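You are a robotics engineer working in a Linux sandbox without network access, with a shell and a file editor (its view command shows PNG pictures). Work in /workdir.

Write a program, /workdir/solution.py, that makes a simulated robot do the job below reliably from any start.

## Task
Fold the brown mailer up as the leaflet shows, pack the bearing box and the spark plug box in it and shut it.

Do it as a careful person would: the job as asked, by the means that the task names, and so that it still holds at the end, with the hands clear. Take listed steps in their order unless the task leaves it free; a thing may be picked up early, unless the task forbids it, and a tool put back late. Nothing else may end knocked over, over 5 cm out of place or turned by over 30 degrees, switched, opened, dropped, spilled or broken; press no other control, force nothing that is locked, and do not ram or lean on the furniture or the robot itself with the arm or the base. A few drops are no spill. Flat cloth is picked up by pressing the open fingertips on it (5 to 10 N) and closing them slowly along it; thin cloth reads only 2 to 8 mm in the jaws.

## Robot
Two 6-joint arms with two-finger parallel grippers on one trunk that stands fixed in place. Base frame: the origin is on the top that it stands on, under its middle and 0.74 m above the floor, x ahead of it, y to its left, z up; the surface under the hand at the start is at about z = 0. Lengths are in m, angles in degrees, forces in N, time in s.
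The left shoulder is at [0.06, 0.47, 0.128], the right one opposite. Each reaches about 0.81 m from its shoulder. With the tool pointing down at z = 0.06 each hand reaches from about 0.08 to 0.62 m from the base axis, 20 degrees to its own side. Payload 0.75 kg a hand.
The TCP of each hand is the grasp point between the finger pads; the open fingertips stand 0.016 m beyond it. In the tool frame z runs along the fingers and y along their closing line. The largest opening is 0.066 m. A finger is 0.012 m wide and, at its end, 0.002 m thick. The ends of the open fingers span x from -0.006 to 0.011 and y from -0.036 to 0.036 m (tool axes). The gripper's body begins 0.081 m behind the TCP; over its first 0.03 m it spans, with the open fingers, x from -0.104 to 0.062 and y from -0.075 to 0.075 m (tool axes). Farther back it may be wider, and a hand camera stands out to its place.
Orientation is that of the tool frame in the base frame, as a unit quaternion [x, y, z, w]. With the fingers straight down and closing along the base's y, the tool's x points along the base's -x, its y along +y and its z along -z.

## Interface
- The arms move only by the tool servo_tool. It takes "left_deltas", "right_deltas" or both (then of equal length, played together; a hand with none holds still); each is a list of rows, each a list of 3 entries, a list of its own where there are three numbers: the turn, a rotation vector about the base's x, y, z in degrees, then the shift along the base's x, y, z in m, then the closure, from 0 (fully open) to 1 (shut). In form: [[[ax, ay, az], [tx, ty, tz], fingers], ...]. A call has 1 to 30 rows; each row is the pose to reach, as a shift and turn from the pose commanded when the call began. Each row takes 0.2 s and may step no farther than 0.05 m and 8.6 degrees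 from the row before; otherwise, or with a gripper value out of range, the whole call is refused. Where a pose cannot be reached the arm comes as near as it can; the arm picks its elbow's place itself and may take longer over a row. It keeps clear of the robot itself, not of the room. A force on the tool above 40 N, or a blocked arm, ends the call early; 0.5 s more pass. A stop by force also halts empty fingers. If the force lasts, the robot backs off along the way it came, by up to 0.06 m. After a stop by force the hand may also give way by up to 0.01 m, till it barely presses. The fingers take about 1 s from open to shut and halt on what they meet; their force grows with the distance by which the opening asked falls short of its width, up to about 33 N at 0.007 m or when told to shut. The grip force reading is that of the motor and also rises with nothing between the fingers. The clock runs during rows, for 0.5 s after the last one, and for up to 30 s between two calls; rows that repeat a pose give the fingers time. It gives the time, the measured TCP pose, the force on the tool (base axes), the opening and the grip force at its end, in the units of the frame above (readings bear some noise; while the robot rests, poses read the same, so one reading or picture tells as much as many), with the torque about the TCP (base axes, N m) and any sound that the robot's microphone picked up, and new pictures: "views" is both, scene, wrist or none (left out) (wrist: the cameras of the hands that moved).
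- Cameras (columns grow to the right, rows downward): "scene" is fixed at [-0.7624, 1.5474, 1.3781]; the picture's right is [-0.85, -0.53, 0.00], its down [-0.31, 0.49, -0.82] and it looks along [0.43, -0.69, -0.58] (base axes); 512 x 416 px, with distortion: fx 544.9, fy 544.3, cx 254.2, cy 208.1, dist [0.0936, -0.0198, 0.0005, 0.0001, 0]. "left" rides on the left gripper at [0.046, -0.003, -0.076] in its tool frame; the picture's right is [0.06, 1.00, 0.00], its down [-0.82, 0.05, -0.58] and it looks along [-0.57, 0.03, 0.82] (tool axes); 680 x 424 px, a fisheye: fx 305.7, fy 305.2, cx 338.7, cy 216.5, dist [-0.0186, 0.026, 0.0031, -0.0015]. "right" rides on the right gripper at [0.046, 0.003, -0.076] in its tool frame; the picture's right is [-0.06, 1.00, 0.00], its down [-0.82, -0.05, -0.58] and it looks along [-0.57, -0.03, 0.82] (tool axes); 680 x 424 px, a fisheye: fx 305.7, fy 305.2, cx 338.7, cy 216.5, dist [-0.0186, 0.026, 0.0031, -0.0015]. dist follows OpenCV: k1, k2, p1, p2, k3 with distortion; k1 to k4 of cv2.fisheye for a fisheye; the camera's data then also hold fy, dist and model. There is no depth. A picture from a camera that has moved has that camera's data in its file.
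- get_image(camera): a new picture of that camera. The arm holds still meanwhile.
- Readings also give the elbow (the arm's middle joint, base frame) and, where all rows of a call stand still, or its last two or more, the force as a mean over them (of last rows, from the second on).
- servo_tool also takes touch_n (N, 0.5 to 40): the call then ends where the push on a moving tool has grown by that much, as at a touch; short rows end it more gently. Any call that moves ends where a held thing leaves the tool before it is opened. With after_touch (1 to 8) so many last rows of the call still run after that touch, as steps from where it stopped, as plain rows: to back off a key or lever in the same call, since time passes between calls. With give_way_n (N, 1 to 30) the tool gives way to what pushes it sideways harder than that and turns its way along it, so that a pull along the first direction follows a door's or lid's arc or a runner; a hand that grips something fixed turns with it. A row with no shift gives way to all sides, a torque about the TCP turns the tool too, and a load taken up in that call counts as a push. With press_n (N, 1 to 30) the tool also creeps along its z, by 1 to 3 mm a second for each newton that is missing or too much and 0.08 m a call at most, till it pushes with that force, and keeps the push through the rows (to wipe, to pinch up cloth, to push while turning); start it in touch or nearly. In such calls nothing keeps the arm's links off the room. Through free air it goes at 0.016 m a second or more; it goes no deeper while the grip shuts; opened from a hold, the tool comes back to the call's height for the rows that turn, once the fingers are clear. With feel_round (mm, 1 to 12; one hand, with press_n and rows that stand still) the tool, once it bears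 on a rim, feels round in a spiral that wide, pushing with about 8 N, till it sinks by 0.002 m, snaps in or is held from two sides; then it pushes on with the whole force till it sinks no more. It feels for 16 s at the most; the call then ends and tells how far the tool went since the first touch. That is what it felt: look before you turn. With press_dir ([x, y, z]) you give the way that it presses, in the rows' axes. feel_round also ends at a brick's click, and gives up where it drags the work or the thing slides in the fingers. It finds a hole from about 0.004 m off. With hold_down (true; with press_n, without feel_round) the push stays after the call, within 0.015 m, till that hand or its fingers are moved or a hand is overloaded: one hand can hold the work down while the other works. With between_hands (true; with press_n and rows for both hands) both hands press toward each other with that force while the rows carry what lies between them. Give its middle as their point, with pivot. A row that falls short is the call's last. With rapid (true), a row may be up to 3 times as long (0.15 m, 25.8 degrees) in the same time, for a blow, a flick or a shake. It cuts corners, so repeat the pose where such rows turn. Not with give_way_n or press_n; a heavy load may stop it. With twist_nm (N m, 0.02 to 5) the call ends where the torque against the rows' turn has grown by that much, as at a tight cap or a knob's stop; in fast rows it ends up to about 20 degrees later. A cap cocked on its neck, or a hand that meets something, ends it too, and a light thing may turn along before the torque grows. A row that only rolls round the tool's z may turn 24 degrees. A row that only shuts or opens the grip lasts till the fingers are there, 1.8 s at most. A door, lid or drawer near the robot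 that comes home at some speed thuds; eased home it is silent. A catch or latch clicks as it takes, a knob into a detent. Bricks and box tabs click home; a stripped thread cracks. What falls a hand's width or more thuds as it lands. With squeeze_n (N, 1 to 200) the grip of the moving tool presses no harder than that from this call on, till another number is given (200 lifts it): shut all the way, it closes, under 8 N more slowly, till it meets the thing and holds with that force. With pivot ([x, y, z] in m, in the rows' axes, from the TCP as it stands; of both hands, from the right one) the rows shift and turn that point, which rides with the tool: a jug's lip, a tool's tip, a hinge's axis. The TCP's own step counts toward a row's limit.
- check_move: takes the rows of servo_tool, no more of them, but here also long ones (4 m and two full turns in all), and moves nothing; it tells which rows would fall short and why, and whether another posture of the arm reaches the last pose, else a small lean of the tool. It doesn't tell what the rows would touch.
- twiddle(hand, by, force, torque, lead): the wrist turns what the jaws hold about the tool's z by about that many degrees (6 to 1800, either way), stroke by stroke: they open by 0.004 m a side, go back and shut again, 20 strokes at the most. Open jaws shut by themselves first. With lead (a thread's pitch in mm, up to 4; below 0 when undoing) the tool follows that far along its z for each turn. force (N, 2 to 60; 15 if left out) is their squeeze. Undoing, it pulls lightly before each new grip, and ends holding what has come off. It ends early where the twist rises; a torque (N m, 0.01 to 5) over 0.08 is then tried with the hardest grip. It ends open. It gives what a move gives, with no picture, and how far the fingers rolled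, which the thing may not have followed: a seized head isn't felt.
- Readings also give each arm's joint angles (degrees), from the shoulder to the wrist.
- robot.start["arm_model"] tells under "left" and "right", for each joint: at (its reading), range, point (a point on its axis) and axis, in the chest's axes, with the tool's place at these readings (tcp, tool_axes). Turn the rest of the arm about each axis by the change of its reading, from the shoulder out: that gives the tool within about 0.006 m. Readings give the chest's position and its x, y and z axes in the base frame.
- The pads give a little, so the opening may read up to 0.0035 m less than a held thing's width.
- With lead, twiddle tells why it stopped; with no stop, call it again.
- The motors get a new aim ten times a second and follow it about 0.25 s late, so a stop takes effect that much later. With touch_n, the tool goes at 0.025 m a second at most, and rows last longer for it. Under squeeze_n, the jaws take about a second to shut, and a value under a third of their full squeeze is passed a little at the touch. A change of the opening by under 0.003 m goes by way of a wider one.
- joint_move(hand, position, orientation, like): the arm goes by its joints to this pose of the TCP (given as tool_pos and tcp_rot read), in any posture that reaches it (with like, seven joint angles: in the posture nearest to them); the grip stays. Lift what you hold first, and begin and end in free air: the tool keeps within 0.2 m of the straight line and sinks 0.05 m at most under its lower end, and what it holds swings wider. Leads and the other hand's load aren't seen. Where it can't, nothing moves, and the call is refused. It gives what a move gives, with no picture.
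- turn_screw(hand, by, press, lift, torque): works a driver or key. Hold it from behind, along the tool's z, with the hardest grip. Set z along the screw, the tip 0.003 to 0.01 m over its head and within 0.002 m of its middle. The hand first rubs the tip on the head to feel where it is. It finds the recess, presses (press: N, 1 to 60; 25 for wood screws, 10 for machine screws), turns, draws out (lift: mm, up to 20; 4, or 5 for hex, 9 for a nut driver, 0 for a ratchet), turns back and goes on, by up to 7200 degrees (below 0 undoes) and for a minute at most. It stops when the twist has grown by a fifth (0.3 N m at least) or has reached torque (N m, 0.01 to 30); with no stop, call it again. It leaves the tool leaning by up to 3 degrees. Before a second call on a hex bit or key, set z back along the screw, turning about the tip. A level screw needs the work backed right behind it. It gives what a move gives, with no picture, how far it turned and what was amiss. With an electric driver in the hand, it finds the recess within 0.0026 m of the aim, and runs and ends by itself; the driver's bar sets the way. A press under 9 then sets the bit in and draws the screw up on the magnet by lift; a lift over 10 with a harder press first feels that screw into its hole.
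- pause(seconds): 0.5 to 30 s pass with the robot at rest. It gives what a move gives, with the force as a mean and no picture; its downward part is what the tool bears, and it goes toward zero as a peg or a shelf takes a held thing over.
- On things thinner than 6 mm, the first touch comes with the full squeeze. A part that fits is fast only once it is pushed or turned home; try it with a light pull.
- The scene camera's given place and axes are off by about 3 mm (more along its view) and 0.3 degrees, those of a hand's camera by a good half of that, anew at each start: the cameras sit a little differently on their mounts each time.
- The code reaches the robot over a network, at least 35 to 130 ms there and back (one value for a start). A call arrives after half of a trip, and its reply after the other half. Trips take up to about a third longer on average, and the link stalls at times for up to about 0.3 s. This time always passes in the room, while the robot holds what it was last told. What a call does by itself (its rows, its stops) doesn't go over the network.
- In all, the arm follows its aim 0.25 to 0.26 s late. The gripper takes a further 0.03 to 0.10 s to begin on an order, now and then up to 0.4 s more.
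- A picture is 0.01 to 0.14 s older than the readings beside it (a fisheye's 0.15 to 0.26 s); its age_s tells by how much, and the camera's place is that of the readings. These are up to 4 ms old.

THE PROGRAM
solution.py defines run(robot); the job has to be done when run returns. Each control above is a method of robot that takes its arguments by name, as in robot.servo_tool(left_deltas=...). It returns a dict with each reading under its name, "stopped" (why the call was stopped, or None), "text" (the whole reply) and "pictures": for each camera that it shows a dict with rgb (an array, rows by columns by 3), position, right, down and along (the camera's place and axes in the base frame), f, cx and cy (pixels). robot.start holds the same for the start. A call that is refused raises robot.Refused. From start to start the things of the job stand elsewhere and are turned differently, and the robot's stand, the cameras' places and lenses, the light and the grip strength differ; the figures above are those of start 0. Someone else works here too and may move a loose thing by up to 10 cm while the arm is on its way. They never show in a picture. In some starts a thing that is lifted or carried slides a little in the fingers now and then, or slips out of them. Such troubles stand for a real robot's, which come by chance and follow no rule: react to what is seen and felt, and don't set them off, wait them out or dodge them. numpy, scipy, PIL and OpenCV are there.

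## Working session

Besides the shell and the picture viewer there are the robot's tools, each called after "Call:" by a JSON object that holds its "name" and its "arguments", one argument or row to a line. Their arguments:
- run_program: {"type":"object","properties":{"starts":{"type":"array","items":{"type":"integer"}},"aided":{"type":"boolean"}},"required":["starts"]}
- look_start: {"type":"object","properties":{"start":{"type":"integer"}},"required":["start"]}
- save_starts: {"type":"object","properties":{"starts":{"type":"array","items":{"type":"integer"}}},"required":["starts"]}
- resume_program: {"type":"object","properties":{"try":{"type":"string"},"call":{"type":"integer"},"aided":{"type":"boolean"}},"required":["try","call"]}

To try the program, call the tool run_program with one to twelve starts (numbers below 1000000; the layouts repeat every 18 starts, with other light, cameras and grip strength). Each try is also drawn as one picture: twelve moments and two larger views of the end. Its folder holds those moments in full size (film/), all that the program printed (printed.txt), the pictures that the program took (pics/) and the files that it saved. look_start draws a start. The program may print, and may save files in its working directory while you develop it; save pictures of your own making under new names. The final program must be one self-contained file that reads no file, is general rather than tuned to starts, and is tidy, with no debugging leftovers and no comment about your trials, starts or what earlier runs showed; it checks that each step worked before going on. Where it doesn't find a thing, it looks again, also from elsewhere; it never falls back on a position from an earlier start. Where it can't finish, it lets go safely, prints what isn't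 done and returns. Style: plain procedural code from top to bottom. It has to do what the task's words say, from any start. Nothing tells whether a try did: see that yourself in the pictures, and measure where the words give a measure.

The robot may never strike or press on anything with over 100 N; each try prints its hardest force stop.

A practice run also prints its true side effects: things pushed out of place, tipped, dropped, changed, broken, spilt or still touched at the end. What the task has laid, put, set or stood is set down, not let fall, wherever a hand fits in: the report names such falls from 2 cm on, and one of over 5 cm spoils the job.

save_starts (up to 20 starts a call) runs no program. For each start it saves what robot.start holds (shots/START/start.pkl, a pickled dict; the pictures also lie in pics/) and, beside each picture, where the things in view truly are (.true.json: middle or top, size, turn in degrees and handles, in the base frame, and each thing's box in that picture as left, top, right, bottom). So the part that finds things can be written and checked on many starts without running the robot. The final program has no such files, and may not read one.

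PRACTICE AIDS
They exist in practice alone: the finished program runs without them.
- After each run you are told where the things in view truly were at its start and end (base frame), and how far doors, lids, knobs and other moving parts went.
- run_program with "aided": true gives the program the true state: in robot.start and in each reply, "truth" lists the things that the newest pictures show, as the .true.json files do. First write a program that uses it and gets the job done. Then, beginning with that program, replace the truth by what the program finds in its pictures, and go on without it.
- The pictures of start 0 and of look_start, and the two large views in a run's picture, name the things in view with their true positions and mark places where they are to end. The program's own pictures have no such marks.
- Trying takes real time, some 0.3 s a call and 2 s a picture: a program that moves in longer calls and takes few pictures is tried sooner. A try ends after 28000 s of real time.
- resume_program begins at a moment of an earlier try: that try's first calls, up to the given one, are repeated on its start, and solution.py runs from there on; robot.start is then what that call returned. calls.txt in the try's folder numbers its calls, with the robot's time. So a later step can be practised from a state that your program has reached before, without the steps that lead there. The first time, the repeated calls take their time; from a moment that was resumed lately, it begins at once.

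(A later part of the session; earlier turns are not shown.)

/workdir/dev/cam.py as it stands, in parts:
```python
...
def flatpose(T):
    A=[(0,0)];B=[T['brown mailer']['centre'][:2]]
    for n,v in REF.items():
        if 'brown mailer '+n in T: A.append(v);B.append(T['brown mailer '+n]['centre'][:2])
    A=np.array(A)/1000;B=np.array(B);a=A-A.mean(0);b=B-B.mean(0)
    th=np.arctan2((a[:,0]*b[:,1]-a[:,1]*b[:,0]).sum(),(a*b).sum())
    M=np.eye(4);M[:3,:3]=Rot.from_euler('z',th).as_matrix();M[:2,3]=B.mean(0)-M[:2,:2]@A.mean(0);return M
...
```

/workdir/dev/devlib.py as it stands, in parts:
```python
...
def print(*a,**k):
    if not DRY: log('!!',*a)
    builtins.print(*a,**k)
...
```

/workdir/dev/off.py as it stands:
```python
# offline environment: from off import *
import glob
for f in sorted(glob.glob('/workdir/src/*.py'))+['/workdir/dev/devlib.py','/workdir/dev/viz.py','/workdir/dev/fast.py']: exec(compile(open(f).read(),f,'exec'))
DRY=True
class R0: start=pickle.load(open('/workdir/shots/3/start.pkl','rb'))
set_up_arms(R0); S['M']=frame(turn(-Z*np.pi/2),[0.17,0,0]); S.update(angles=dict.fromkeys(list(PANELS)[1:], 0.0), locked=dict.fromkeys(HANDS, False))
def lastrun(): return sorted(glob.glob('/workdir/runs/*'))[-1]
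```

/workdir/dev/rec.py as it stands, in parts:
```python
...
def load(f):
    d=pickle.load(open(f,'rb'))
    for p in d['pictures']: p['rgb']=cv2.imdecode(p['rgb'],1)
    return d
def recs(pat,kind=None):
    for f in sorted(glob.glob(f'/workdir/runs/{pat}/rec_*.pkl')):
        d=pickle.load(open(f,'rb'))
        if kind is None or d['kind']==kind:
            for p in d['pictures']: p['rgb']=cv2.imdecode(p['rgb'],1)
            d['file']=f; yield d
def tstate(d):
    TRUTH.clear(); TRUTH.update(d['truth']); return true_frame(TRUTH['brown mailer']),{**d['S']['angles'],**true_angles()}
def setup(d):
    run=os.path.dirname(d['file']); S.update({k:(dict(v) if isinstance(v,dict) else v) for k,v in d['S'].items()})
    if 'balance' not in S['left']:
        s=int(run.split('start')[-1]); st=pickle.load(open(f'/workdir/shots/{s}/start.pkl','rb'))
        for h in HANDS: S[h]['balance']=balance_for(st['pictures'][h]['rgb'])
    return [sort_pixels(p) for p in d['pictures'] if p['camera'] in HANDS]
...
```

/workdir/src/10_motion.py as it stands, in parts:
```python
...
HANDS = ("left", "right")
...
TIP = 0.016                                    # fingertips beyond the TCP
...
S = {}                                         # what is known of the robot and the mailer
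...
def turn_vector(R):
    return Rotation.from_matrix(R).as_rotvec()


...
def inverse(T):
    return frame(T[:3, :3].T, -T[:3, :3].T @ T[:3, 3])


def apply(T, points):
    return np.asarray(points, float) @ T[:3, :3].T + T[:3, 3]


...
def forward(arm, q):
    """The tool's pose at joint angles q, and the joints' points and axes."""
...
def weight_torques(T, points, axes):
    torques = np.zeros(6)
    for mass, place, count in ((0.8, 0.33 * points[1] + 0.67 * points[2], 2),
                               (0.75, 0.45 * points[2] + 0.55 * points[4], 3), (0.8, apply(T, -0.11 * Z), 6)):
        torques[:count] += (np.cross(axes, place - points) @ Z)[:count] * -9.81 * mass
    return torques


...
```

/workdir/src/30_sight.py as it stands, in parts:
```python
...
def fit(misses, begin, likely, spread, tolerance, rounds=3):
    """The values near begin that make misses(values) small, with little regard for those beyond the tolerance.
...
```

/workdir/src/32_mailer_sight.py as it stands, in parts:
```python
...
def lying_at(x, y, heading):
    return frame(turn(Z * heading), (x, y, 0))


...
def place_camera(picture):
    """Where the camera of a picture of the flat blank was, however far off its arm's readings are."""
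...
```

Call:
{"name": "run_program", "arguments": {
  "starts": [2,5,8,0,13],
  "aided": true
}}

```text
start 2: the program ran to its end; ended at 279 s after 164 calls; force stops 0; side effects: none; picture: runs/067_start2/film.png
truly, at the start (base frame, m): brown mailer middle [0.179, 0.071, 0.002], turned 113.0 degrees; bearing box middle [0.228, 0.32, 0.009], turned -46.0 degrees; brown mailer inside top [0.175, 0.07, 0.003], turned 113.0 degrees; spark plug box middle [0.179, -0.283, 0.011], turned 137.0 degrees; brown mailer left front ear middle [0.304, -0.001, 0.002], turned to -0.0 degrees (shut 90.0, open 0.0); brown mailer left wall top middle [0.242, -0.076, 0.002], turned to 0.0 degrees (shut 90.0, open 0.0); brown mailer left inner wall middle [0.255, -0.107, 0.002], turned to 0.0 degrees (shut 90.0, open 0.0); brown mailer left outer wall middle [0.228, -0.044, 0.002], turned to -0.0 degrees (shut 90.0, open 0.0); brown mailer front wall middle [0.26, 0.106, 0.002], turned to 0.0 degrees (shut 90.0, open 0.0); brown mailer left back ear middle [0.144, -0.068, 0.002], turned to 0.0 degrees (shut 90.0, open 0.0); brown mailer right front ear middle [0.214, 0.211, 0.002], turned to -0.0 degrees (shut 90.0, open 0.0); brown mailer back wall middle [0.098, 0.037, 0.002], turned to -0.0 degrees (shut 90.0, open 0.0); brown mailer right outer wall middle [0.13, 0.186, 0.002], turned to -0.0 degrees (shut 90.0, open 0.0); brown mailer right wall top middle [0.117, 0.219, 0.002], turned to 0.0 degrees (shut 90.0, open 0.0); brown mailer left lid wing middle [0.059, -0.094, 0.002], turned to 0.0 degrees (shut 90.0, open 0.0); brown mailer right inner wall middle [0.103, 0.25, 0.002], turned to 0.0 degrees (shut 90.0, open 0.0)
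truly, at the end (base frame, m): brown mailer middle [0.181, 0.069, 0.002], turned 113.0 degrees; bearing box middle [0.228, 0.32, 0.009], turned -46.0 degrees; brown mailer inside top [0.178, 0.068, 0.003], turned 113.0 degrees; spark plug box middle [0.179, -0.283, 0.011], turned 137.0 degrees; brown mailer left back ear middle [0.146, -0.07, 0.002], turned to 0.0 degrees (shut 90.0, open 0.0); brown mailer left outer wall middle [0.23, -0.046, 0.002], turned to 0.0 degrees (shut 90.0, open 0.0); brown mailer back wall middle [0.1, 0.035, 0.002], turned to 0.0 degrees (shut 90.0, open 0.0); brown mailer left wall top middle [0.243, -0.078, 0.002], turned to 0.0 degrees (shut 90.0, open 0.0); brown mailer left lid wing middle [0.061, -0.096, 0.002], turned to 0.0 degrees (shut 90.0, open 0.0); brown mailer left inner wall middle [0.257, -0.11, 0.002], turned to 0.0 degrees (shut 90.0, open 0.0); brown mailer lid middle [0.02, 0.001, 0.002], turned to 0.0 degrees (shut 90.0, open 0.0); brown mailer left front ear middle [0.306, -0.003, 0.002], turned to 0.0 degrees (shut 90.0, open 0.0); brown mailer front wall middle [0.262, 0.103, 0.002], turned to 0.1 degrees (shut 90.0, open 0.0); brown mailer right outer wall middle [0.133, 0.184, 0.002], turned to -0.0 degrees (shut 90.0, open 0.0); brown mailer right wall top middle [0.119, 0.216, 0.002], turned to 0.0 degrees (shut 90.0, open 0.0); brown mailer right front ear middle [0.216, 0.209, 0.002], turned to 0.0 degrees (shut 90.0, open 0.0)
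truly, parts that move: brown mailer left front ear turns from 90 (shut) to 0 (open) degrees: -0 at the start, -0 to -0 on the way, 0 at the end; brown mailer left wall top turns from 90 (shut) to 0 (open) degrees: 0 at the start, 0 to 0 on the way, 0 at the end; brown mailer left inner wall turns from 90 (shut) to 0 (open) degrees: 0 at the start, 0 to 0 on the way, 0 at the end; brown mailer left outer wall turns from 90 (shut) to 0 (open) degrees: -0 at the start, -0 to 0.1 on the way, 0 at the end; brown mailer front wall turns from 90 (shut) to 0 (open) degrees: 0 at the start, 0 to 0.1 on the way, 0.1 at the end; brown mailer left back ear turns from 90 (shut) to 0 (open) degrees: 0 at the start, 0 to 0 on the way, 0 at the end; brown mailer right front ear turns from 90 (shut) to 0 (open) degrees: -0 at the start, -0 to -0 on the way, 0 at the end; brown mailer back wall turns from 90 (shut) to 0 (open) degrees: -0 at the start, -0 to -0 on the way, 0 at the end

start 5: the program ran to its end; ended at 157 s after 81 calls; force stops 0; side effects: none; picture: runs/067_start5/film.png
truly, at the start (base frame, m): brown mailer middle [0.139, -0.062, 0.002], turned 87.0 degrees; brown mailer inside top [0.135, -0.062, 0.003], turned 87.0 degrees; spark plug box middle [0.313, -0.268, 0.011], turned -79.0 degrees; brown mailer right front ear middle [0.232, 0.048, 0.002], turned to -0.0 degrees (shut 90.0, open 0.0); brown mailer front wall middle [0.227, -0.067, 0.002], turned to 0.0 degrees (shut 90.0, open 0.0); brown mailer right outer wall middle [0.146, 0.063, 0.002], turned to -0.0 degrees (shut 90.0, open 0.0); brown mailer right wall top middle [0.148, 0.097, 0.002], turned to 0.0 degrees (shut 90.0, open 0.0); brown mailer left front ear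 middle [0.219, -0.182, 0.002], turned to -0.0 degrees (shut 90.0, open 0.0); brown mailer right inner wall middle [0.149, 0.132, 0.002], turned to 0.0 degrees (shut 90.0, open 0.0); brown mailer left inner wall middle [0.128, -0.256, 0.002], turned to 0.0 degrees (shut 90.0, open 0.0); brown mailer left wall top middle [0.13, -0.222, 0.002], turned to 0.0 degrees (shut 90.0, open 0.0); brown mailer left outer wall middle [0.132, -0.187, 0.002], turned to -0.0 degrees (shut 90.0, open 0.0); brown mailer right back ear middle [0.059, 0.057, 0.002], turned to 0.0 degrees (shut 90.0, open 0.0); brown mailer back wall middle [0.051, -0.057, 0.002], turned to -0.0 degrees (shut 90.0, open 0.0); brown mailer left back ear middle [0.046, -0.172, 0.002], turned to 0.0 degrees (shut 90.0, open 0.0); brown mailer lid middle [-0.035, -0.053, 0.002], turned to -0.0 degrees (shut 90.0, open 0.0)
truly, at the end (base frame, m): brown mailer middle [0.139, -0.065, 0.002], turned 87.0 degrees; bearing box middle [-0.002, 0.259, 0.009], turned -26.0 degrees; brown mailer inside top [0.135, -0.065, 0.003], turned 87.0 degrees; spark plug box middle [0.313, -0.268, 0.011], turned -79.0 degrees; brown mailer back wall middle [0.051, -0.06, 0.002], turned to 0.0 degrees (shut 90.0, open 0.0); brown mailer right back ear middle [0.059, 0.055, 0.002], turned to 0.0 degrees (shut 90.0, open 0.0); brown mailer right outer wall middle [0.146, 0.06, 0.002], turned to 0.0 degrees (shut 90.0, open 0.0); brown mailer right wall top middle [0.148, 0.095, 0.002], turned to -0.0 degrees (shut 90.0, open 0.0); brown mailer lid middle [-0.035, -0.055, 0.002], turned to 0.0 degrees (shut 90.0, open 0.0); brown mailer front wall middle [0.227, -0.07, 0.002], turned to 0.0 degrees (shut 90.0, open 0.0); brown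 mailer right front ear middle [0.232, 0.045, 0.002], turned to 0.0 degrees (shut 90.0, open 0.0); brown mailer right inner wall middle [0.15, 0.129, 0.002], turned to -0.0 degrees (shut 90.0, open 0.0); brown mailer left back ear middle [0.046, -0.175, 0.002], turned to 0.0 degrees (shut 90.0, open 0.0); brown mailer left outer wall middle [0.132, -0.19, 0.002], turned to 0.0 degrees (shut 90.0, open 0.0); brown mailer left wall top middle [0.13, -0.225, 0.002], turned to -0.0 degrees (shut 90.0, open 0.0); brown mailer left lid wing middle [-0.041, -0.16, 0.002], turned to 0.0 degrees (shut 90.0, open 0.0)
truly, parts that move: brown mailer right front ear turns from 90 (shut) to 0 (open) degrees: -0 at the start, -0 to -0 on the way, 0 at the end; brown mailer front wall turns from 90 (shut) to 0 (open) degrees: 0 at the start, 0 to 0 on the way, 0 at the end; brown mailer right outer wall turns from 90 (shut) to 0 (open) degrees: -0 at the start, -0 to -0 on the way, 0 at the end; brown mailer right wall top turns from 90 (shut) to 0 (open) degrees: 0 at the start, 0 to 0 on the way, -0 at the end; brown mailer left front ear turns from 90 (shut) to 0 (open) degrees: -0 at the start, -0 to -0 on the way, -0 at the end; brown mailer right inner wall turns from 90 (shut) to 0 (open) degrees: 0 at the start, 0 to 0 on the way, -0 at the end; brown mailer left inner wall turns from 90 (shut) to 0 (open) degrees: 0 at the start, 0 to 0 on the way, -0 at the end; brown mailer left wall top turns from 90 (shut) to 0 (open) degrees: 0 at the start, 0 to 0 on the way, -0 at the end

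start 8: the program ran to its end; ended at 151 s after 76 calls; force stops 0; side effects: none; picture: runs/067_start8/film.png
truly, at the start (base frame, m): brown mailer middle [0.155, -0.017, 0.002], turned 119.0 degrees; bearing box middle [0.186, 0.308, 0.009], turned 11.0 degrees; brown mailer inside top [0.151, -0.019, 0.003], turned 119.0 degrees; spark plug box middle [0.136, -0.276, 0.011], turned 136.0 degrees; brown mailer left front ear middle [0.287, -0.075, 0.002], turned to -0.0 degrees (shut 90.0, open 0.0); brown mailer front wall middle [0.231, 0.026, 0.002], turned to 0.0 degrees (shut 90.0, open 0.0); brown mailer left inner wall middle [0.25, -0.186, 0.002], turned to 0.0 degrees (shut 90.0, open 0.0); brown mailer left wall top middle [0.233, -0.156, 0.002], turned to 0.0 degrees (shut 90.0, open 0.0); brown mailer left outer wall middle [0.216, -0.126, 0.002], turned to -0.0 degrees (shut 90.0, open 0.0); brown mailer right front ear middle [0.173, 0.126, 0.002], turned to -0.0 degrees (shut 90.0, open 0.0); brown mailer left back ear middle [0.136, -0.16, 0.002], turned to 0.0 degrees (shut 90.0, open 0.0); brown mailer right outer wall middle [0.093, 0.092, 0.002], turned to -0.0 degrees (shut 90.0, open 0.0); brown mailer right wall top middle [0.076, 0.122, 0.002], turned to 0.0 degrees (shut 90.0, open 0.0); brown mailer back wall middle [0.078, -0.06, 0.002], turned to -0.0 degrees (shut 90.0, open 0.0); brown mailer right inner wall middle [0.059, 0.152, 0.002], turned to 0.0 degrees (shut 90.0, open 0.0); brown mailer left lid wing middle [0.054, -0.195, 0.002], turned to 0.0 degrees (shut 90.0, open 0.0)
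truly, at the end (base frame, m): brown mailer middle [0.155, -0.02, 0.002], turned 119.0 degrees; bearing box middle [0.186, 0.308, 0.009], turned 11.0 degrees; brown mailer inside top [0.151, -0.022, 0.003], turned 119.0 degrees; spark plug box middle [0.136, -0.276, 0.011], turned 136.0 degrees; brown mailer back wall middle [0.078, -0.063, 0.002], turned to -0.0 degrees (shut 90.0, open 0.0); brown mailer right outer wall middle [0.094, 0.089, 0.002], turned to 0.0 degrees (shut 90.0, open 0.0); brown mailer right back ear middle [0.023, 0.038, 0.002], turned to 0.0 degrees (shut 90.0, open 0.0); brown mailer right wall top middle [0.077, 0.119, 0.002], turned to -0.0 degrees (shut 90.0, open 0.0); brown mailer front wall middle [0.231, 0.023, 0.002], turned to 0.0 degrees (shut 90.0, open 0.0); brown mailer right front ear middle [0.174, 0.122, 0.002], turned to 0.0 degrees (shut 90.0, open 0.0); brown mailer right inner wall middle [0.06, 0.149, 0.002], turned to -0.0 degrees (shut 90.0, open 0.0); brown mailer lid middle [0.003, -0.106, 0.002], turned to 0.0 degrees (shut 90.0, open 0.0); brown mailer left back ear middle [0.136, -0.163, 0.002], turned to 0.0 degrees (shut 90.0, open 0.0); brown mailer left outer wall middle [0.216, -0.129, 0.002], turned to 0.0 degrees (shut 90.0, open 0.0); brown mailer left front ear middle [0.287, -0.078, 0.002], turned to 0.0 degrees (shut 90.0, open 0.0); brown mailer left wall top middle [0.233, -0.16, 0.002], turned to -0.0 degrees (shut 90.0, open 0.0)
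truly, parts that move: brown mailer left front ear turns from 90 (shut) to 0 (open) degrees: -0 at the start, -0 to -0 on the way, 0 at the end; brown mailer front wall turns from 90 (shut) to 0 (open) degrees: 0 at the start, 0 to 0 on the way, 0 at the end; brown mailer left inner wall turns from 90 (shut) to 0 (open) degrees: 0 at the start, 0 to 0 on the way, 0 at the end; brown mailer left wall top turns from 90 (shut) to 0 (open) degrees: 0 at the start, 0 to 0 on the way, -0 at the end; brown mailer left outer wall turns from 90 (shut) to 0 (open) degrees: -0 at the start, -0 to -0 on the way, 0 at the end; brown mailer right front ear turns from 90 (shut) to 0 (open) degrees: -0 at the start, -0 to -0 on the way, 0 at the end; brown mailer left back ear turns from 90 (shut) to 0 (open) degrees: 0 at the start, 0 to 0 on the way, 0 at the end; brown mailer right outer wall turns from 90 (shut) to 0 (open) degrees: -0 at the start, -0 to -0 on the way, 0 at the end

start 0: the program ran to its end; ended at 276 s after 166 calls; force stops 0; side effects: none; picture: runs/067_start0/film.png
truly, at the start (base frame, m): brown mailer middle [0.187, 0.042, 0.002], turned -97.0 degrees; bearing box middle [0.244, -0.221, 0.009], turned 7.0 degrees; brown mailer inside top [0.191, 0.041, 0.003], turned -97.0 degrees; spark plug box middle [0.025, 0.25, 0.011], turned 33.0 degrees; brown mailer left back ear middle [0.287, 0.145, 0.002], turned to 0.0 degrees (shut 90.0, open 0.0); brown mailer left lid wing middle [0.374, 0.125, 0.002], turned to 0.0 degrees (shut 90.0, open 0.0); brown mailer right back ear middle [0.259, -0.083, 0.002], turned to 0.0 degrees (shut 90.0, open 0.0); brown mailer left wall top middle [0.207, 0.2, 0.002], turned to 0.0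 degrees (shut 90.0, open 0.0); brown mailer left outer wall middle [0.202, 0.166, 0.002], turned to -0.0 degrees (shut 90.0, open 0.0); brown mailer left inner wall middle [0.211, 0.234, 0.002], turned to 0.0 degrees (shut 90.0, open 0.0); brown mailer right lid wing middle [0.348, -0.084, 0.002], turned to 0.0 degrees (shut 90.0, open 0.0); brown mailer right outer wall middle [0.172, -0.082, 0.002], turned to -0.0 degrees (shut 90.0, open 0.0); brown mailer right wall top middle [0.168, -0.117, 0.002], turned to 0.0 degrees (shut 90.0, open 0.0); brown mailer back wall middle [0.275, 0.031, 0.002], turned to -0.0 degrees (shut 90.0, open 0.0); brown mailer right inner wall middle [0.164, -0.151, 0.002], turned to 0.0 degrees (shut 90.0, open 0.0); brown mailer lid middle [0.361, 0.021, 0.002], turned to -0.0 degrees (shut 90.0, open 0.0)
truly, at the end (base frame, m): brown mailer middle [0.19, 0.04, 0.002], turned -97.0 degrees; bearing box middle [0.244, -0.221, 0.009], turned 7.0 degrees; brown mailer inside top [0.194, 0.039, 0.003], turned -97.0 degrees; spark plug box middle [0.025, 0.25, 0.011], turned 33.0 degrees; brown mailer right back ear middle [0.263, -0.085, 0.002], turned to 0.0 degrees (shut 90.0, open 0.0); brown mailer back wall middle [0.278, 0.029, 0.002], turned to -0.0 degrees (shut 90.0, open 0.0); brown mailer right outer wall middle [0.175, -0.084, 0.002], turned to 0.0 degrees (shut 90.0, open 0.0); brown mailer right wall top middle [0.171, -0.119, 0.002], turned to -0.0 degrees (shut 90.0, open 0.0); brown mailer right lid wing middle [0.351, -0.086, 0.002], turned to 0.0 degrees (shut 90.0, open 0.0); brown mailer lid middle [0.364, 0.019, 0.002], turned to 0.0 degrees (shut 90.0, open 0.0); brown mailer right inner wall middle [0.167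, -0.153, 0.002], turned to -0.0 degrees (shut 90.0, open 0.0); brown mailer right front ear middle [0.091, -0.064, 0.002], turned to 0.0 degrees (shut 90.0, open 0.0); brown mailer left outer wall middle [0.205, 0.164, 0.002], turned to -0.0 degrees (shut 90.0, open 0.0); brown mailer left wall top middle [0.209, 0.199, 0.002], turned to 0.0 degrees (shut 90.0, open 0.0); brown mailer front wall middle [0.103, 0.05, 0.002], turned to 0.0 degrees (shut 90.0, open 0.0); brown mailer left front ear middle [0.118, 0.164, 0.002], turned to 0.0 degrees (shut 90.0, open 0.0)
truly, parts that move: brown mailer left back ear turns from 90 (shut) to 0 (open) degrees: 0 at the start, 0 to 0 on the way, 0 at the end; brown mailer left lid wing turns from 90 (shut) to 0 (open) degrees: 0 at the start, 0 to 0 on the way, 0 at the end; brown mailer right back ear turns from 90 (shut) to 0 (open) degrees: 0 at the start, 0 to 0 on the way, 0 at the end; brown mailer left wall top turns from 90 (shut) to 0 (open) degrees: 0 at the start, 0 to 0 on the way, 0 at the end; brown mailer left outer wall turns from 90 (shut) to 0 (open) degrees: -0 at the start, -0 to -0 on the way, -0 at the end; brown mailer left inner wall turns from 90 (shut) to 0 (open) degrees: 0 at the start, 0 to 0 on the way, -0 at the end; brown mailer right lid wing turns from 90 (shut) to 0 (open) degrees: 0 at the start, 0 to 0 on the way, 0 at the end; brown mailer right outer wall turns from 90 (shut) to 0 (open) degrees: -0 at the start, -0 to -0 on the way, 0 at the end

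start 13: the program ran to its end; ended at 283 s after 161 calls; force stops 0; side effects: none; picture: runs/067_start13/film.png
truly, at the start (base frame, m): brown mailer middle [0.187, 0.027, 0.002], turned 99.0 degrees; bearing box middle [-0.002, 0.311, 0.009], turned -130.0 degrees; brown mailer inside top [0.183, 0.026, 0.003], turned 99.0 degrees; spark plug box middle [0.234, -0.288, 0.011], turned 40.0 degrees; brown mailer left front ear middle [0.291, -0.073, 0.002], turned to -0.0 degrees (shut 90.0, open 0.0); brown mailer right front ear middle [0.254, 0.154, 0.002], turned to -0.0 degrees (shut 90.0, open 0.0); brown mailer left wall top middle [0.213, -0.131, 0.002], turned to 0.0 degrees (shut 90.0, open 0.0); brown mailer left outer wall middle [0.208, -0.097, 0.002], turned to -0.0 degrees (shut 90.0, open 0.0); brown mailer left inner wall middle [0.219, -0.165, 0.002], turned to 0.0 degrees (shut 90.0, open 0.0); brown mailer front wall middle [0.274, 0.041, 0.002], turned to 0.0 degrees (shut 90.0, open 0.0); brown mailer right wall top middle [0.161, 0.184, 0.002], turned to 0.0 degrees (shut 90.0, open 0.0); brown mailer right inner wall middle [0.156, 0.218, 0.002], turned to 0.0 degrees (shut 90.0, open 0.0); brown mailer right outer wall middle [0.167, 0.15, 0.002], turned to -0.0 degrees (shut 90.0, open 0.0); brown mailer left back ear middle [0.12, -0.101, 0.002], turned to 0.0 degrees (shut 90.0, open 0.0); brown mailer back wall middle [0.1, 0.012, 0.002], turned to -0.0 degrees (shut 90.0, open 0.0); brown mailer left lid wing middle [0.032, -0.105, 0.002], turned to 0.0 degrees (shut 90.0, open 0.0)
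truly, at the end (base frame, m): brown mailer middle [0.188, 0.027, 0.002], turned 99.0 degrees; bearing box middle [-0.002, 0.311, 0.009], turned -130.0 degrees; brown mailer inside top [0.184, 0.026, 0.003], turned 99.0 degrees; spark plug box middle [0.234, -0.288, 0.011], turned 40.0 degrees; brown mailer left outer wall middle [0.208, -0.097, 0.002], turned to 0.0 degrees (shut 90.0, open 0.0); brown mailer left back ear middle [0.121, -0.101, 0.002], turned to 0.0 degrees (shut 90.0, open 0.0); brown mailer left wall top middle [0.214, -0.131, 0.002], turned to 0.0 degrees (shut 90.0, open 0.0); brown mailer back wall middle [0.101, 0.012, 0.002], turned to 0.0 degrees (shut 90.0, open 0.0); brown mailer left inner wall middle [0.22, -0.165, 0.002], turned to -0.0 degrees (shut 90.0, open 0.0); brown mailer left front ear middle [0.292, -0.073, 0.002], turned to 0.0 degrees (shut 90.0, open 0.0); brown mailer front wall middle [0.274, 0.041, 0.002], turned to 0.1 degrees (shut 90.0, open 0.0); brown mailer left lid wing middle [0.033, -0.106, 0.002], turned to 0.0 degrees (shut 90.0, open 0.0); brown mailer lid middle [0.016, -0.002, 0.002], turned to 0.0 degrees (shut 90.0, open 0.0); brown mailer right wall top middle [0.162, 0.184, 0.002], turned to 0.0 degrees (shut 90.0, open 0.0); brown mailer right outer wall middle [0.167, 0.15, 0.002], turned to -0.0 degrees (shut 90.0, open 0.0); brown mailer right inner wall middle [0.156, 0.218, 0.002], turned to 0.0 degrees (shut 90.0, open 0.0)
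truly, parts that move: brown mailer left front ear turns from 90 (shut) to 0 (open) degrees: -0 at the start, -0 to -0 on the way, 0 at the end; brown mailer right front ear turns from 90 (shut) to 0 (open) degrees: -0 at the start, -0 to -0 on the way, 0 at the end; brown mailer left wall top turns from 90 (shut) to 0 (open) degrees: 0 at the start, 0 to 0 on the way, 0 at the end; brown mailer left outer wall turns from 90 (shut) to 0 (open) degrees: -0 at the start, -0 to -0 on the way, 0 at the end; brown mailer left inner wall turns from 90 (shut) to 0 (open) degrees: 0 at the start, 0 to 0 on the way, -0 at the end; brown mailer front wall turns from 90 (shut) to 0 (open) degrees: 0 at the start, 0 to 0.1 on the way, 0.1 at the end; brown mailer right wall top turns from 90 (shut) to 0 (open) degrees: 0 at the start, 0 to 0 on the way, 0 at the end; brown mailer right inner wall turns from 90 (shut) to 0 (open) degrees: 0 at the start, 0 to 0 on the way, 0 at the end
```

```bash
cd /workdir && head -40 runs/067_start2/log.txt | cut -c1-200; tail -12 runs/067_start5/log.txt | cut -c1-200; tail -5 runs/067_start8/log.txt | cut -c1-200
```

```text
[0.178 0.073 0.   ] [array([ 0.065,  0.235, -0.218, -1.036,  1.062,  1.824]), array([ 0.099,  0.339,  0.015, -0.001, -0.359, -0.47 ])]
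left 11 10.3 [-1.5, 7.3, -2.3]
left 8 6.5 [-1.0, 3.7, -0.9]
left 6 5.5 [-0.8, 4.3, -2.2]
left 4 3.1 [0.4, 3.3, -2.0]
left 2 2.4 [-1.7, 2.2, 1.2]
left 0 2.2 [-1.2, 2.6, 6.3]
left -2 2.4 [-5.6, 9.5, 3.0]
left -4 1.8 [-1.2, 2.5, 14.3]
left 11 11.4 [-0.3, -0.9, 0.5]
left 8 7.2 [0.3, 5.0, -2.0]
left 6 4.8 [-0.6, 1.1, -0.6]
left 4 3.2 [0.1, 6.2, -1.1]
left 2 2.6 [0.0, 2.4, 1.9]
left 0 2.4 [-1.9, 4.3, 4.8]
left -2 2.1 [0.8, 10.1, 6.0]
left -4 2.0 [-1.7, 1.6, 7.7]
left 11 10.9 [1.0, 1.1, 0.9]
left 8 7.5 [-2.5, -0.5, -2.5]
left 6 5.8 [-0.5, 0.8, 0.5]
left 4 4.4 [-0.7, 5.5, 0.4]
left 2 2.6 [-1.1, -0.7, -0.1]
left 0 3.2 [2.1, -1.1, 1.5]
left -2 3.0 [-5.3, 4.8, 4.9]
left -4 2.9 [-1.8, 0.1, 3.2]
right 11 10.7 [-2.1, -7.2, -0.6]
right 8 6.8 [-3.1, -9.9, -1.1]
right 6 4.5 [1.2, 3.4, 0.2]
right 4 3.5 [-1.8, -7.3, -1.0]
right 2 1.9 [-1.0, 0.7, -0.1]
right 0 2.6 [-3.9, -11.6, 0.3]
right -2 1.6 [-2.3, -8.1, 4.6]
right -4 1.8 [-2.3, -9.5, 5.2]
right 11 11.2 [0.0, -5.1, -0.7]
right 8 7.7 [0.7, -10.2, -1.9]
right 6 6.3 [0.5, -7.1, -0.7]
right 4 2.6 [-0.5, -6.0, -0.9]
right 2 2.8 [0.0, -10.8, -0.3]
right 0 2.1 [0.6, -6.0, 2.0]
right -2 2.3 [0.1, -7.6, 1.6]
Traceback (most recent call last):
  File "solution.py", line 1526, in run
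    try: globals().get('experiment',_run)(robot)
  File "solution.py", line 1508, in experiment
    travel(h,at(90),0.0); move(h,at(13),step=0.012); settle(h)
  File "solution.py", line 252, in move
    play({hand: fill(hand, stops, step, opening)}, **options)
  File "solution.py", line 227, in play
    raise Failed(trouble)
<run_path>.Failed: left hand out of reach, approached as far as the arm can: row 6 (row 6: the arm would meet the robot's body; short by 0.011 m and 0.0 degrees)

END 81 real 230 cpu 6
  File "solution.py", line 227, in play
    raise Failed(trouble)
<run_path>.Failed: left hand out of reach, approached as far as the arm can: row 7 (row 7: the arm would meet the robot's body; short by 0.009 m and 0.0 degrees)

END 76 real 223 cpu 6
```

```bash
cd /workdir/dev && cat > t32.py <<'E'
from rec import *
np.set_printoptions(precision=1)
OUT={}
for s in (0,2,5,8,13):
    rows=[]
    for d in recs(f'067_start{s}'):
        if d['kind']=='cal': Mt=tstate(d)[0]; import flat; Mt=flat.flatpose({('brown mailer '+n if n!='brown mailer' else n):t for n,t in TRUTH.items()}); print('M err',(d['S']['M'][:3,3]-Mt[:3,3])*1000,np.degrees(turn_vector(d['S']['M'][:3,:3]@Mt[:3,:3].T))[2].round(2))
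        for p in setup(d):
            ok=place_camera(p); h=p['camera']; C=p['seen from'].copy(); C[:3,3]/=1000
            T=S['M']@C@inverse(S[h]['mount']); R=forward(S[h],p['q']+S[h]['offset'])[0]
            e=(apply(T,Z*TIP)-apply(R,Z*TIP))*1000; r=np.degrees(turn_vector(T[:3,:3]@R[:3,:3].T))
            rows.append(dict(kind=d['kind'],h=h,ok=ok,q=p['q'],C=C,e=e,r=r,args=d['args'],arm=dict(S[h]),M=S['M'],Mt=Mt))
    OUT[s]=rows
    for h in HANDS:
        for kind in('cal','work'):
            E=np.array([np.r_[r['e'],r['r']] for r in rows if r['h']==h and r['kind']==kind and r['ok']]); print(s,h,kind,len(E),'mean',E.mean(0),'sd',E.std(0),'max',abs(E[:,:3]).max().round(1))
        print('   touch',[(r['args'][0],round(float(r['e'][2]),1),bool(r['ok'])) for r in rows if r['h']==h and r['kind']=='touch' and r['args'][0]<=0])
pickle.dump(OUT,open('/tmp/cal.pkl','wb'))
E
python3 t32.py; cd ..; for s in 0 13; do grep -E "^(left|right) -?(0|2|4) " runs/067_start$s/log.txt | awk '{printf "%s%s:%s ", substr($1,1,1),$2,$3}'; echo; done
```

```text
M err [-0.7  3.2  0. ] 0.69
0 left cal 4 mean [-0.   0.3 -0.3 -0.1 -0.   0. ] sd [0.3 0.2 0.2 0.1 0.1 0.1] max 0.7
0 left work 12 mean [-0.3 -0.  -0.1 -0.2  0.  -0.1] sd [0.7 0.5 0.9 0.2 0.2 0.2] max 2.2
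   touch [(0, -0.1, True), (-4, 0.1, True), (0, 0.5, True), (-4, 0.6, True), (0, 0.5, True), (-2, 0.6, True)]
0 right cal 4 mean [ 0.4 -0.3 -0.3  0.1  0.2  0. ] sd [0.4 0.2 0.2 0.1 0.1 0. ] max 0.9
0 right work 12 mean [ 0.8 -0.6 -0.8  0.2 -0.   0.1] sd [1.  0.5 0.9 0.4 0.2 0.2] max 2.8
   touch [(0, 0.3, False), (-4, -0.0, False), (0, -0.3, False), (-4, -1.0, False), (0, 0.7, False), (-4, 0.9, False)]
M err [-1.4  1.2  0. ] 0.35
2 left cal 4 mean [-0.3 -0.2  0.1  0.  -0.1  0. ] sd [0.2 0.4 0.5 0.1 0.1 0.1] max 1.0
2 left work 12 mean [-0.5 -0.2  0.3 -0.1  0.  -0. ] sd [0.8 0.9 0.4 0.2 0.1 0.2] max 2.0
   touch [(0, 0.2, True), (-4, 0.5, True), (0, 0.2, False), (-4, 0.5, False), (0, 0.7, True), (-4, 0.8, True)]
2 right cal 4 mean [-0.4 -0.  -0.2  0.1 -0.1 -0. ] sd [0.1 0.3 0.5 0.  0.  0.1] max 0.7
2 right work 12 mean [-0.5 -0.2  0.4  0.1 -0.2 -0. ] sd [0.4 0.4 1.  0.2 0.4 0.1] max 2.7
   touch [(0, -0.4, False), (-4, 0.1, False), (0, -0.2, False), (-4, 1.1, False), (0, 0.5, False), (-2, 0.5, False)]
M err [-0.   0.2  0. ] -0.53
5 left cal 4 mean [-0.4  0.1 -0.2 -0.1 -0.1  0. ] sd [0.2 0.3 0.7 0.1 0.1 0.1] max 0.9
5 left work 12 mean [-0.1  0.2 -0.5 -0.1 -0.3 -0.1] sd [1.3 0.3 1.1 0.2 0.2 0.1] max 3.0
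   touch [(0, 1.8, False), (-6, 2.0, False)]
5 right cal 4 mean [ 0.1  0.2 -0.1  0.   0.   0. ] sd [0.3 0.3 0.7 0.1 0.2 0.1] max 1.1
5 right work 12 mean [ 0.   0.8 -0.2  0.   0.1  0.1] sd [0.8 1.6 0.6 0.2 0.3 0.3] max 5.5
   touch []
M err [6.2 0.6 0. ] 0.31
8 left cal 4 mean [ 0.1  0.2 -0.2 -0.   0.1 -0. ] sd [1.  0.2 0.4 0.1 0.2 0.1] max 1.9
8 left work 12 mean [ 0.7  0.6  0.3  0.   0.3 -0. ] sd [1.3 1.1 1.4 0.3 0.4 0.3] max 3.6
   touch [(0, -2.0, True), (-2, -2.0, True)]
8 right cal 4 mean [ 0.6 -0.3 -0.4  0.1  0.3 -0. ] sd [0.4 0.4 0.8 0.1 0.1 0.1] max 1.7
8 right work 12 mean [ 1.4 -0.7 -0.6  0.2  0.3 -0. ] sd [1.4 0.6 1.1 0.1 0.2 0.1] max 3.8
   touch []
M err [ 2.9 -1.5  0. ] -0.36
13 left cal 4 mean [ 0.8  0.4 -0.5 -0.1  0.3 -0. ] sd [0.6 0.3 0.3 0.1 0.  0.1] max 1.4
13 left work 12 mean [ 0.2  0.1 -0.7 -0.1  0.4 -0.2] sd [0.9 0.5 0.9 0.2 0.2 0.2] max 2.6
   touch [(0, -0.3, True), (-4, -0.2, True), (0, 0.9, True), (-4, 0.6, True), (0, 0.1, False), (-2, 0.2, False)]
13 right cal 4 mean [ 0.7 -0.5 -0.8  0.2  0.3  0. ] sd [0.5 0.1 0.2 0.1 0.  0. ] max 1.3
13 right work 12 mean [ 0.6 -0.4 -0.6  0.1  0.3 -0. ] sd [0.8 0.9 1.4 0.1 0.1 0.2] max 2.9
   touch [(0, 0.1, False), (-4, 0.5, False), (0, -0.9, True), (-4, -1.0, False), (0, 0.3, False), (-2, 0.4, False)]
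l4:4.1 l2:2.1 l0:2.1 l-2:2.1 l-4:1.9 l4:3.4 l2:2.7 l0:2.2 l-2:2.1 l-4:1.9 l4:4.2 l2:3.0 l0:3.0 l-2:3.1 r4:2.9 r2:2.0 r0:1.6 r-2:1.7 r-4:1.7 r4:5.1 r2:1.6 r0:1.8 r-2:1.5 r-4:1.4 r4:4.8 r2:2.6 r0:3.1 r-2:2.5 r-4:2.6 
l4:3.0 l2:2.8 l0:2.7 l-2:2.6 l-4:2.6 l4:2.7 l2:1.7 l0:1.9 l-2:1.9 l-4:2.0 l4:4.7 l2:2.9 l0:3.5 l-2:3.1 r4:5.0 r2:2.7 r0:2.4 r-2:2.4 r-4:2.5 r4:3.6 r2:2.4 r0:2.4 r-2:2.2 r-4:2.3 r4:3.2 r2:3.4 r0:3.5 r-2:3.2 
```

```bash
cd /workdir/dev && cat > t33.py <<'E'
from rec import *
import itertools
from scipy.optimize import least_squares
np.set_printoptions(precision=2)
OUT=pickle.load(open('/tmp/cal.pkl','rb'))
marks=np.array([(u, v, 0) for u in (-100, 100) for v in (-60, 140)])/1000
def run(rows,use,K=np.zeros(3),B=np.zeros(6)):
    R=[r for r in rows if r['kind']!='touch']
    for r in R:
        if 'w' not in r: r['w']=weight_torques(*forward(r['arm'],r['q']))
    def tool(r,v): return forward(r['arm'],r['q']+v[3:].reshape(2,6)[HANDS.index(r['h'])]+np.r_[0,K[0],K[1],K[2],K[2],K[2]]*r['w']+B*np.tanh(r['w']/0.1))[0]
    def mis(v): return np.ravel([1000*(apply(inverse(tool(r,v)@r['arm']['mount'])@lying_at(*v[:3]),marks)-apply(inverse(r['C']),marks)) for i,r in enumerate(R) if i//2 in use])/2
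    M=R[0]['M']; v=l=np.r_[M[:2,3],np.arctan2(M[1,0],M[0,0]),np.zeros(12)]
    for tol in(20,2): v=fit(mis,v,l,np.r_[0.1, 0.1, 0.3, np.radians([1.2, 1, 1, 2.5, 2.5, 2.5] * 2)],tol)
    E=np.array([1000*(apply(lying_at(*v[:3])@r['C']@inverse(r['arm']['mount']),Z*TIP)-apply(tool(r,v),Z*TIP)) for r in R[8:]])
    return E,np.r_[1000*(v[:2]-R[0]['Mt'][:2,3])]
def tot(use,**k):
    o=[run(rows,use,**k) for rows in OUT.values()]; E=np.concatenate([a for a,b in o]); return np.sqrt((E**2).mean(0)),np.array([b for a,b in o]).round(0).tolist()
print(tot([0,1,2,3])); print('all',tot(range(16)))
for ex in ([4,10,12],[4,10,14],[4,7,10,14],[4,6,10,12],[5,7,10,12,14]): print(ex,tot([0,1,2,3]+ex))
for j in range(3):
    for k in (-0.002,0.002,0.004): print('K',j,k,tot(range(16),K=np.eye(3)[j]*k*(4 if j==2 else 1))[0])
for j in (1,3,4,5):
    for k in (0.002,0.004): print('B',j,k,tot(range(16),B=np.eye(6)[j]*k)[0])
E
python3 t33.py
```

```text
(array([1.16, 0.94, 1.13]), [[-1.0, 3.0], [-1.0, 1.0], [0.0, 0.0], [6.0, 1.0], [3.0, -1.0]])
all (array([1.02, 0.8 , 1.19]), [[-1.0, 3.0], [-1.0, 2.0], [-0.0, 0.0], [7.0, 1.0], [3.0, -0.0]])
[4, 10, 12] (array([1.04, 0.93, 1.24]), [[-1.0, 4.0], [-1.0, 2.0], [0.0, -1.0], [6.0, 1.0], [2.0, -0.0]])
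[4, 10, 14] (array([1.04, 0.93, 1.19]), [[-1.0, 4.0], [-1.0, 2.0], [0.0, -0.0], [4.0, 1.0], [2.0, -1.0]])
[4, 7, 10, 14] (array([1.07, 0.97, 1.19]), [[-0.0, 3.0], [-1.0, 1.0], [0.0, 0.0], [4.0, 1.0], [3.0, -1.0]])
[4, 6, 10, 12] (array([1.04, 0.86, 1.24]), [[-1.0, 4.0], [-1.0, 2.0], [1.0, -0.0], [6.0, 1.0], [3.0, -0.0]])
[5, 7, 10, 12, 14] (array([1.01, 0.92, 1.19]), [[-1.0, 3.0], [-2.0, 2.0], [0.0, 0.0], [5.0, 1.0], [2.0, -1.0]])
K 0 -0.002 [1.09 0.85 1.49]
K 0 0.002 [1.01 0.82 1.32]
K 0 0.004 [1.07 0.93 1.78]
K 1 -0.002 [1.03 0.78 1.17]
K 1 0.002 [1.01 0.81 1.23]
K 1 0.004 [1.02 0.84 1.28]
K 2 -0.002 [1.09 0.76 1.16]
K 2 0.002 [1.   0.88 1.24]
K 2 0.004 [1.03 0.99 1.3 ]
B 1 0.002 [1.02 0.8  1.19]
B 1 0.004 [1.02 0.8  1.19]
B 3 0.002 [1.01 0.81 1.2 ]
B 3 0.004 [1.03 0.83 1.21]
B 4 0.002 [1.03 0.87 1.26]
B 4 0.004 [1.07 0.98 1.34]
B 5 0.002 [1.02 0.8  1.19]
B 5 0.004 [1.02 0.8  1.19]
```

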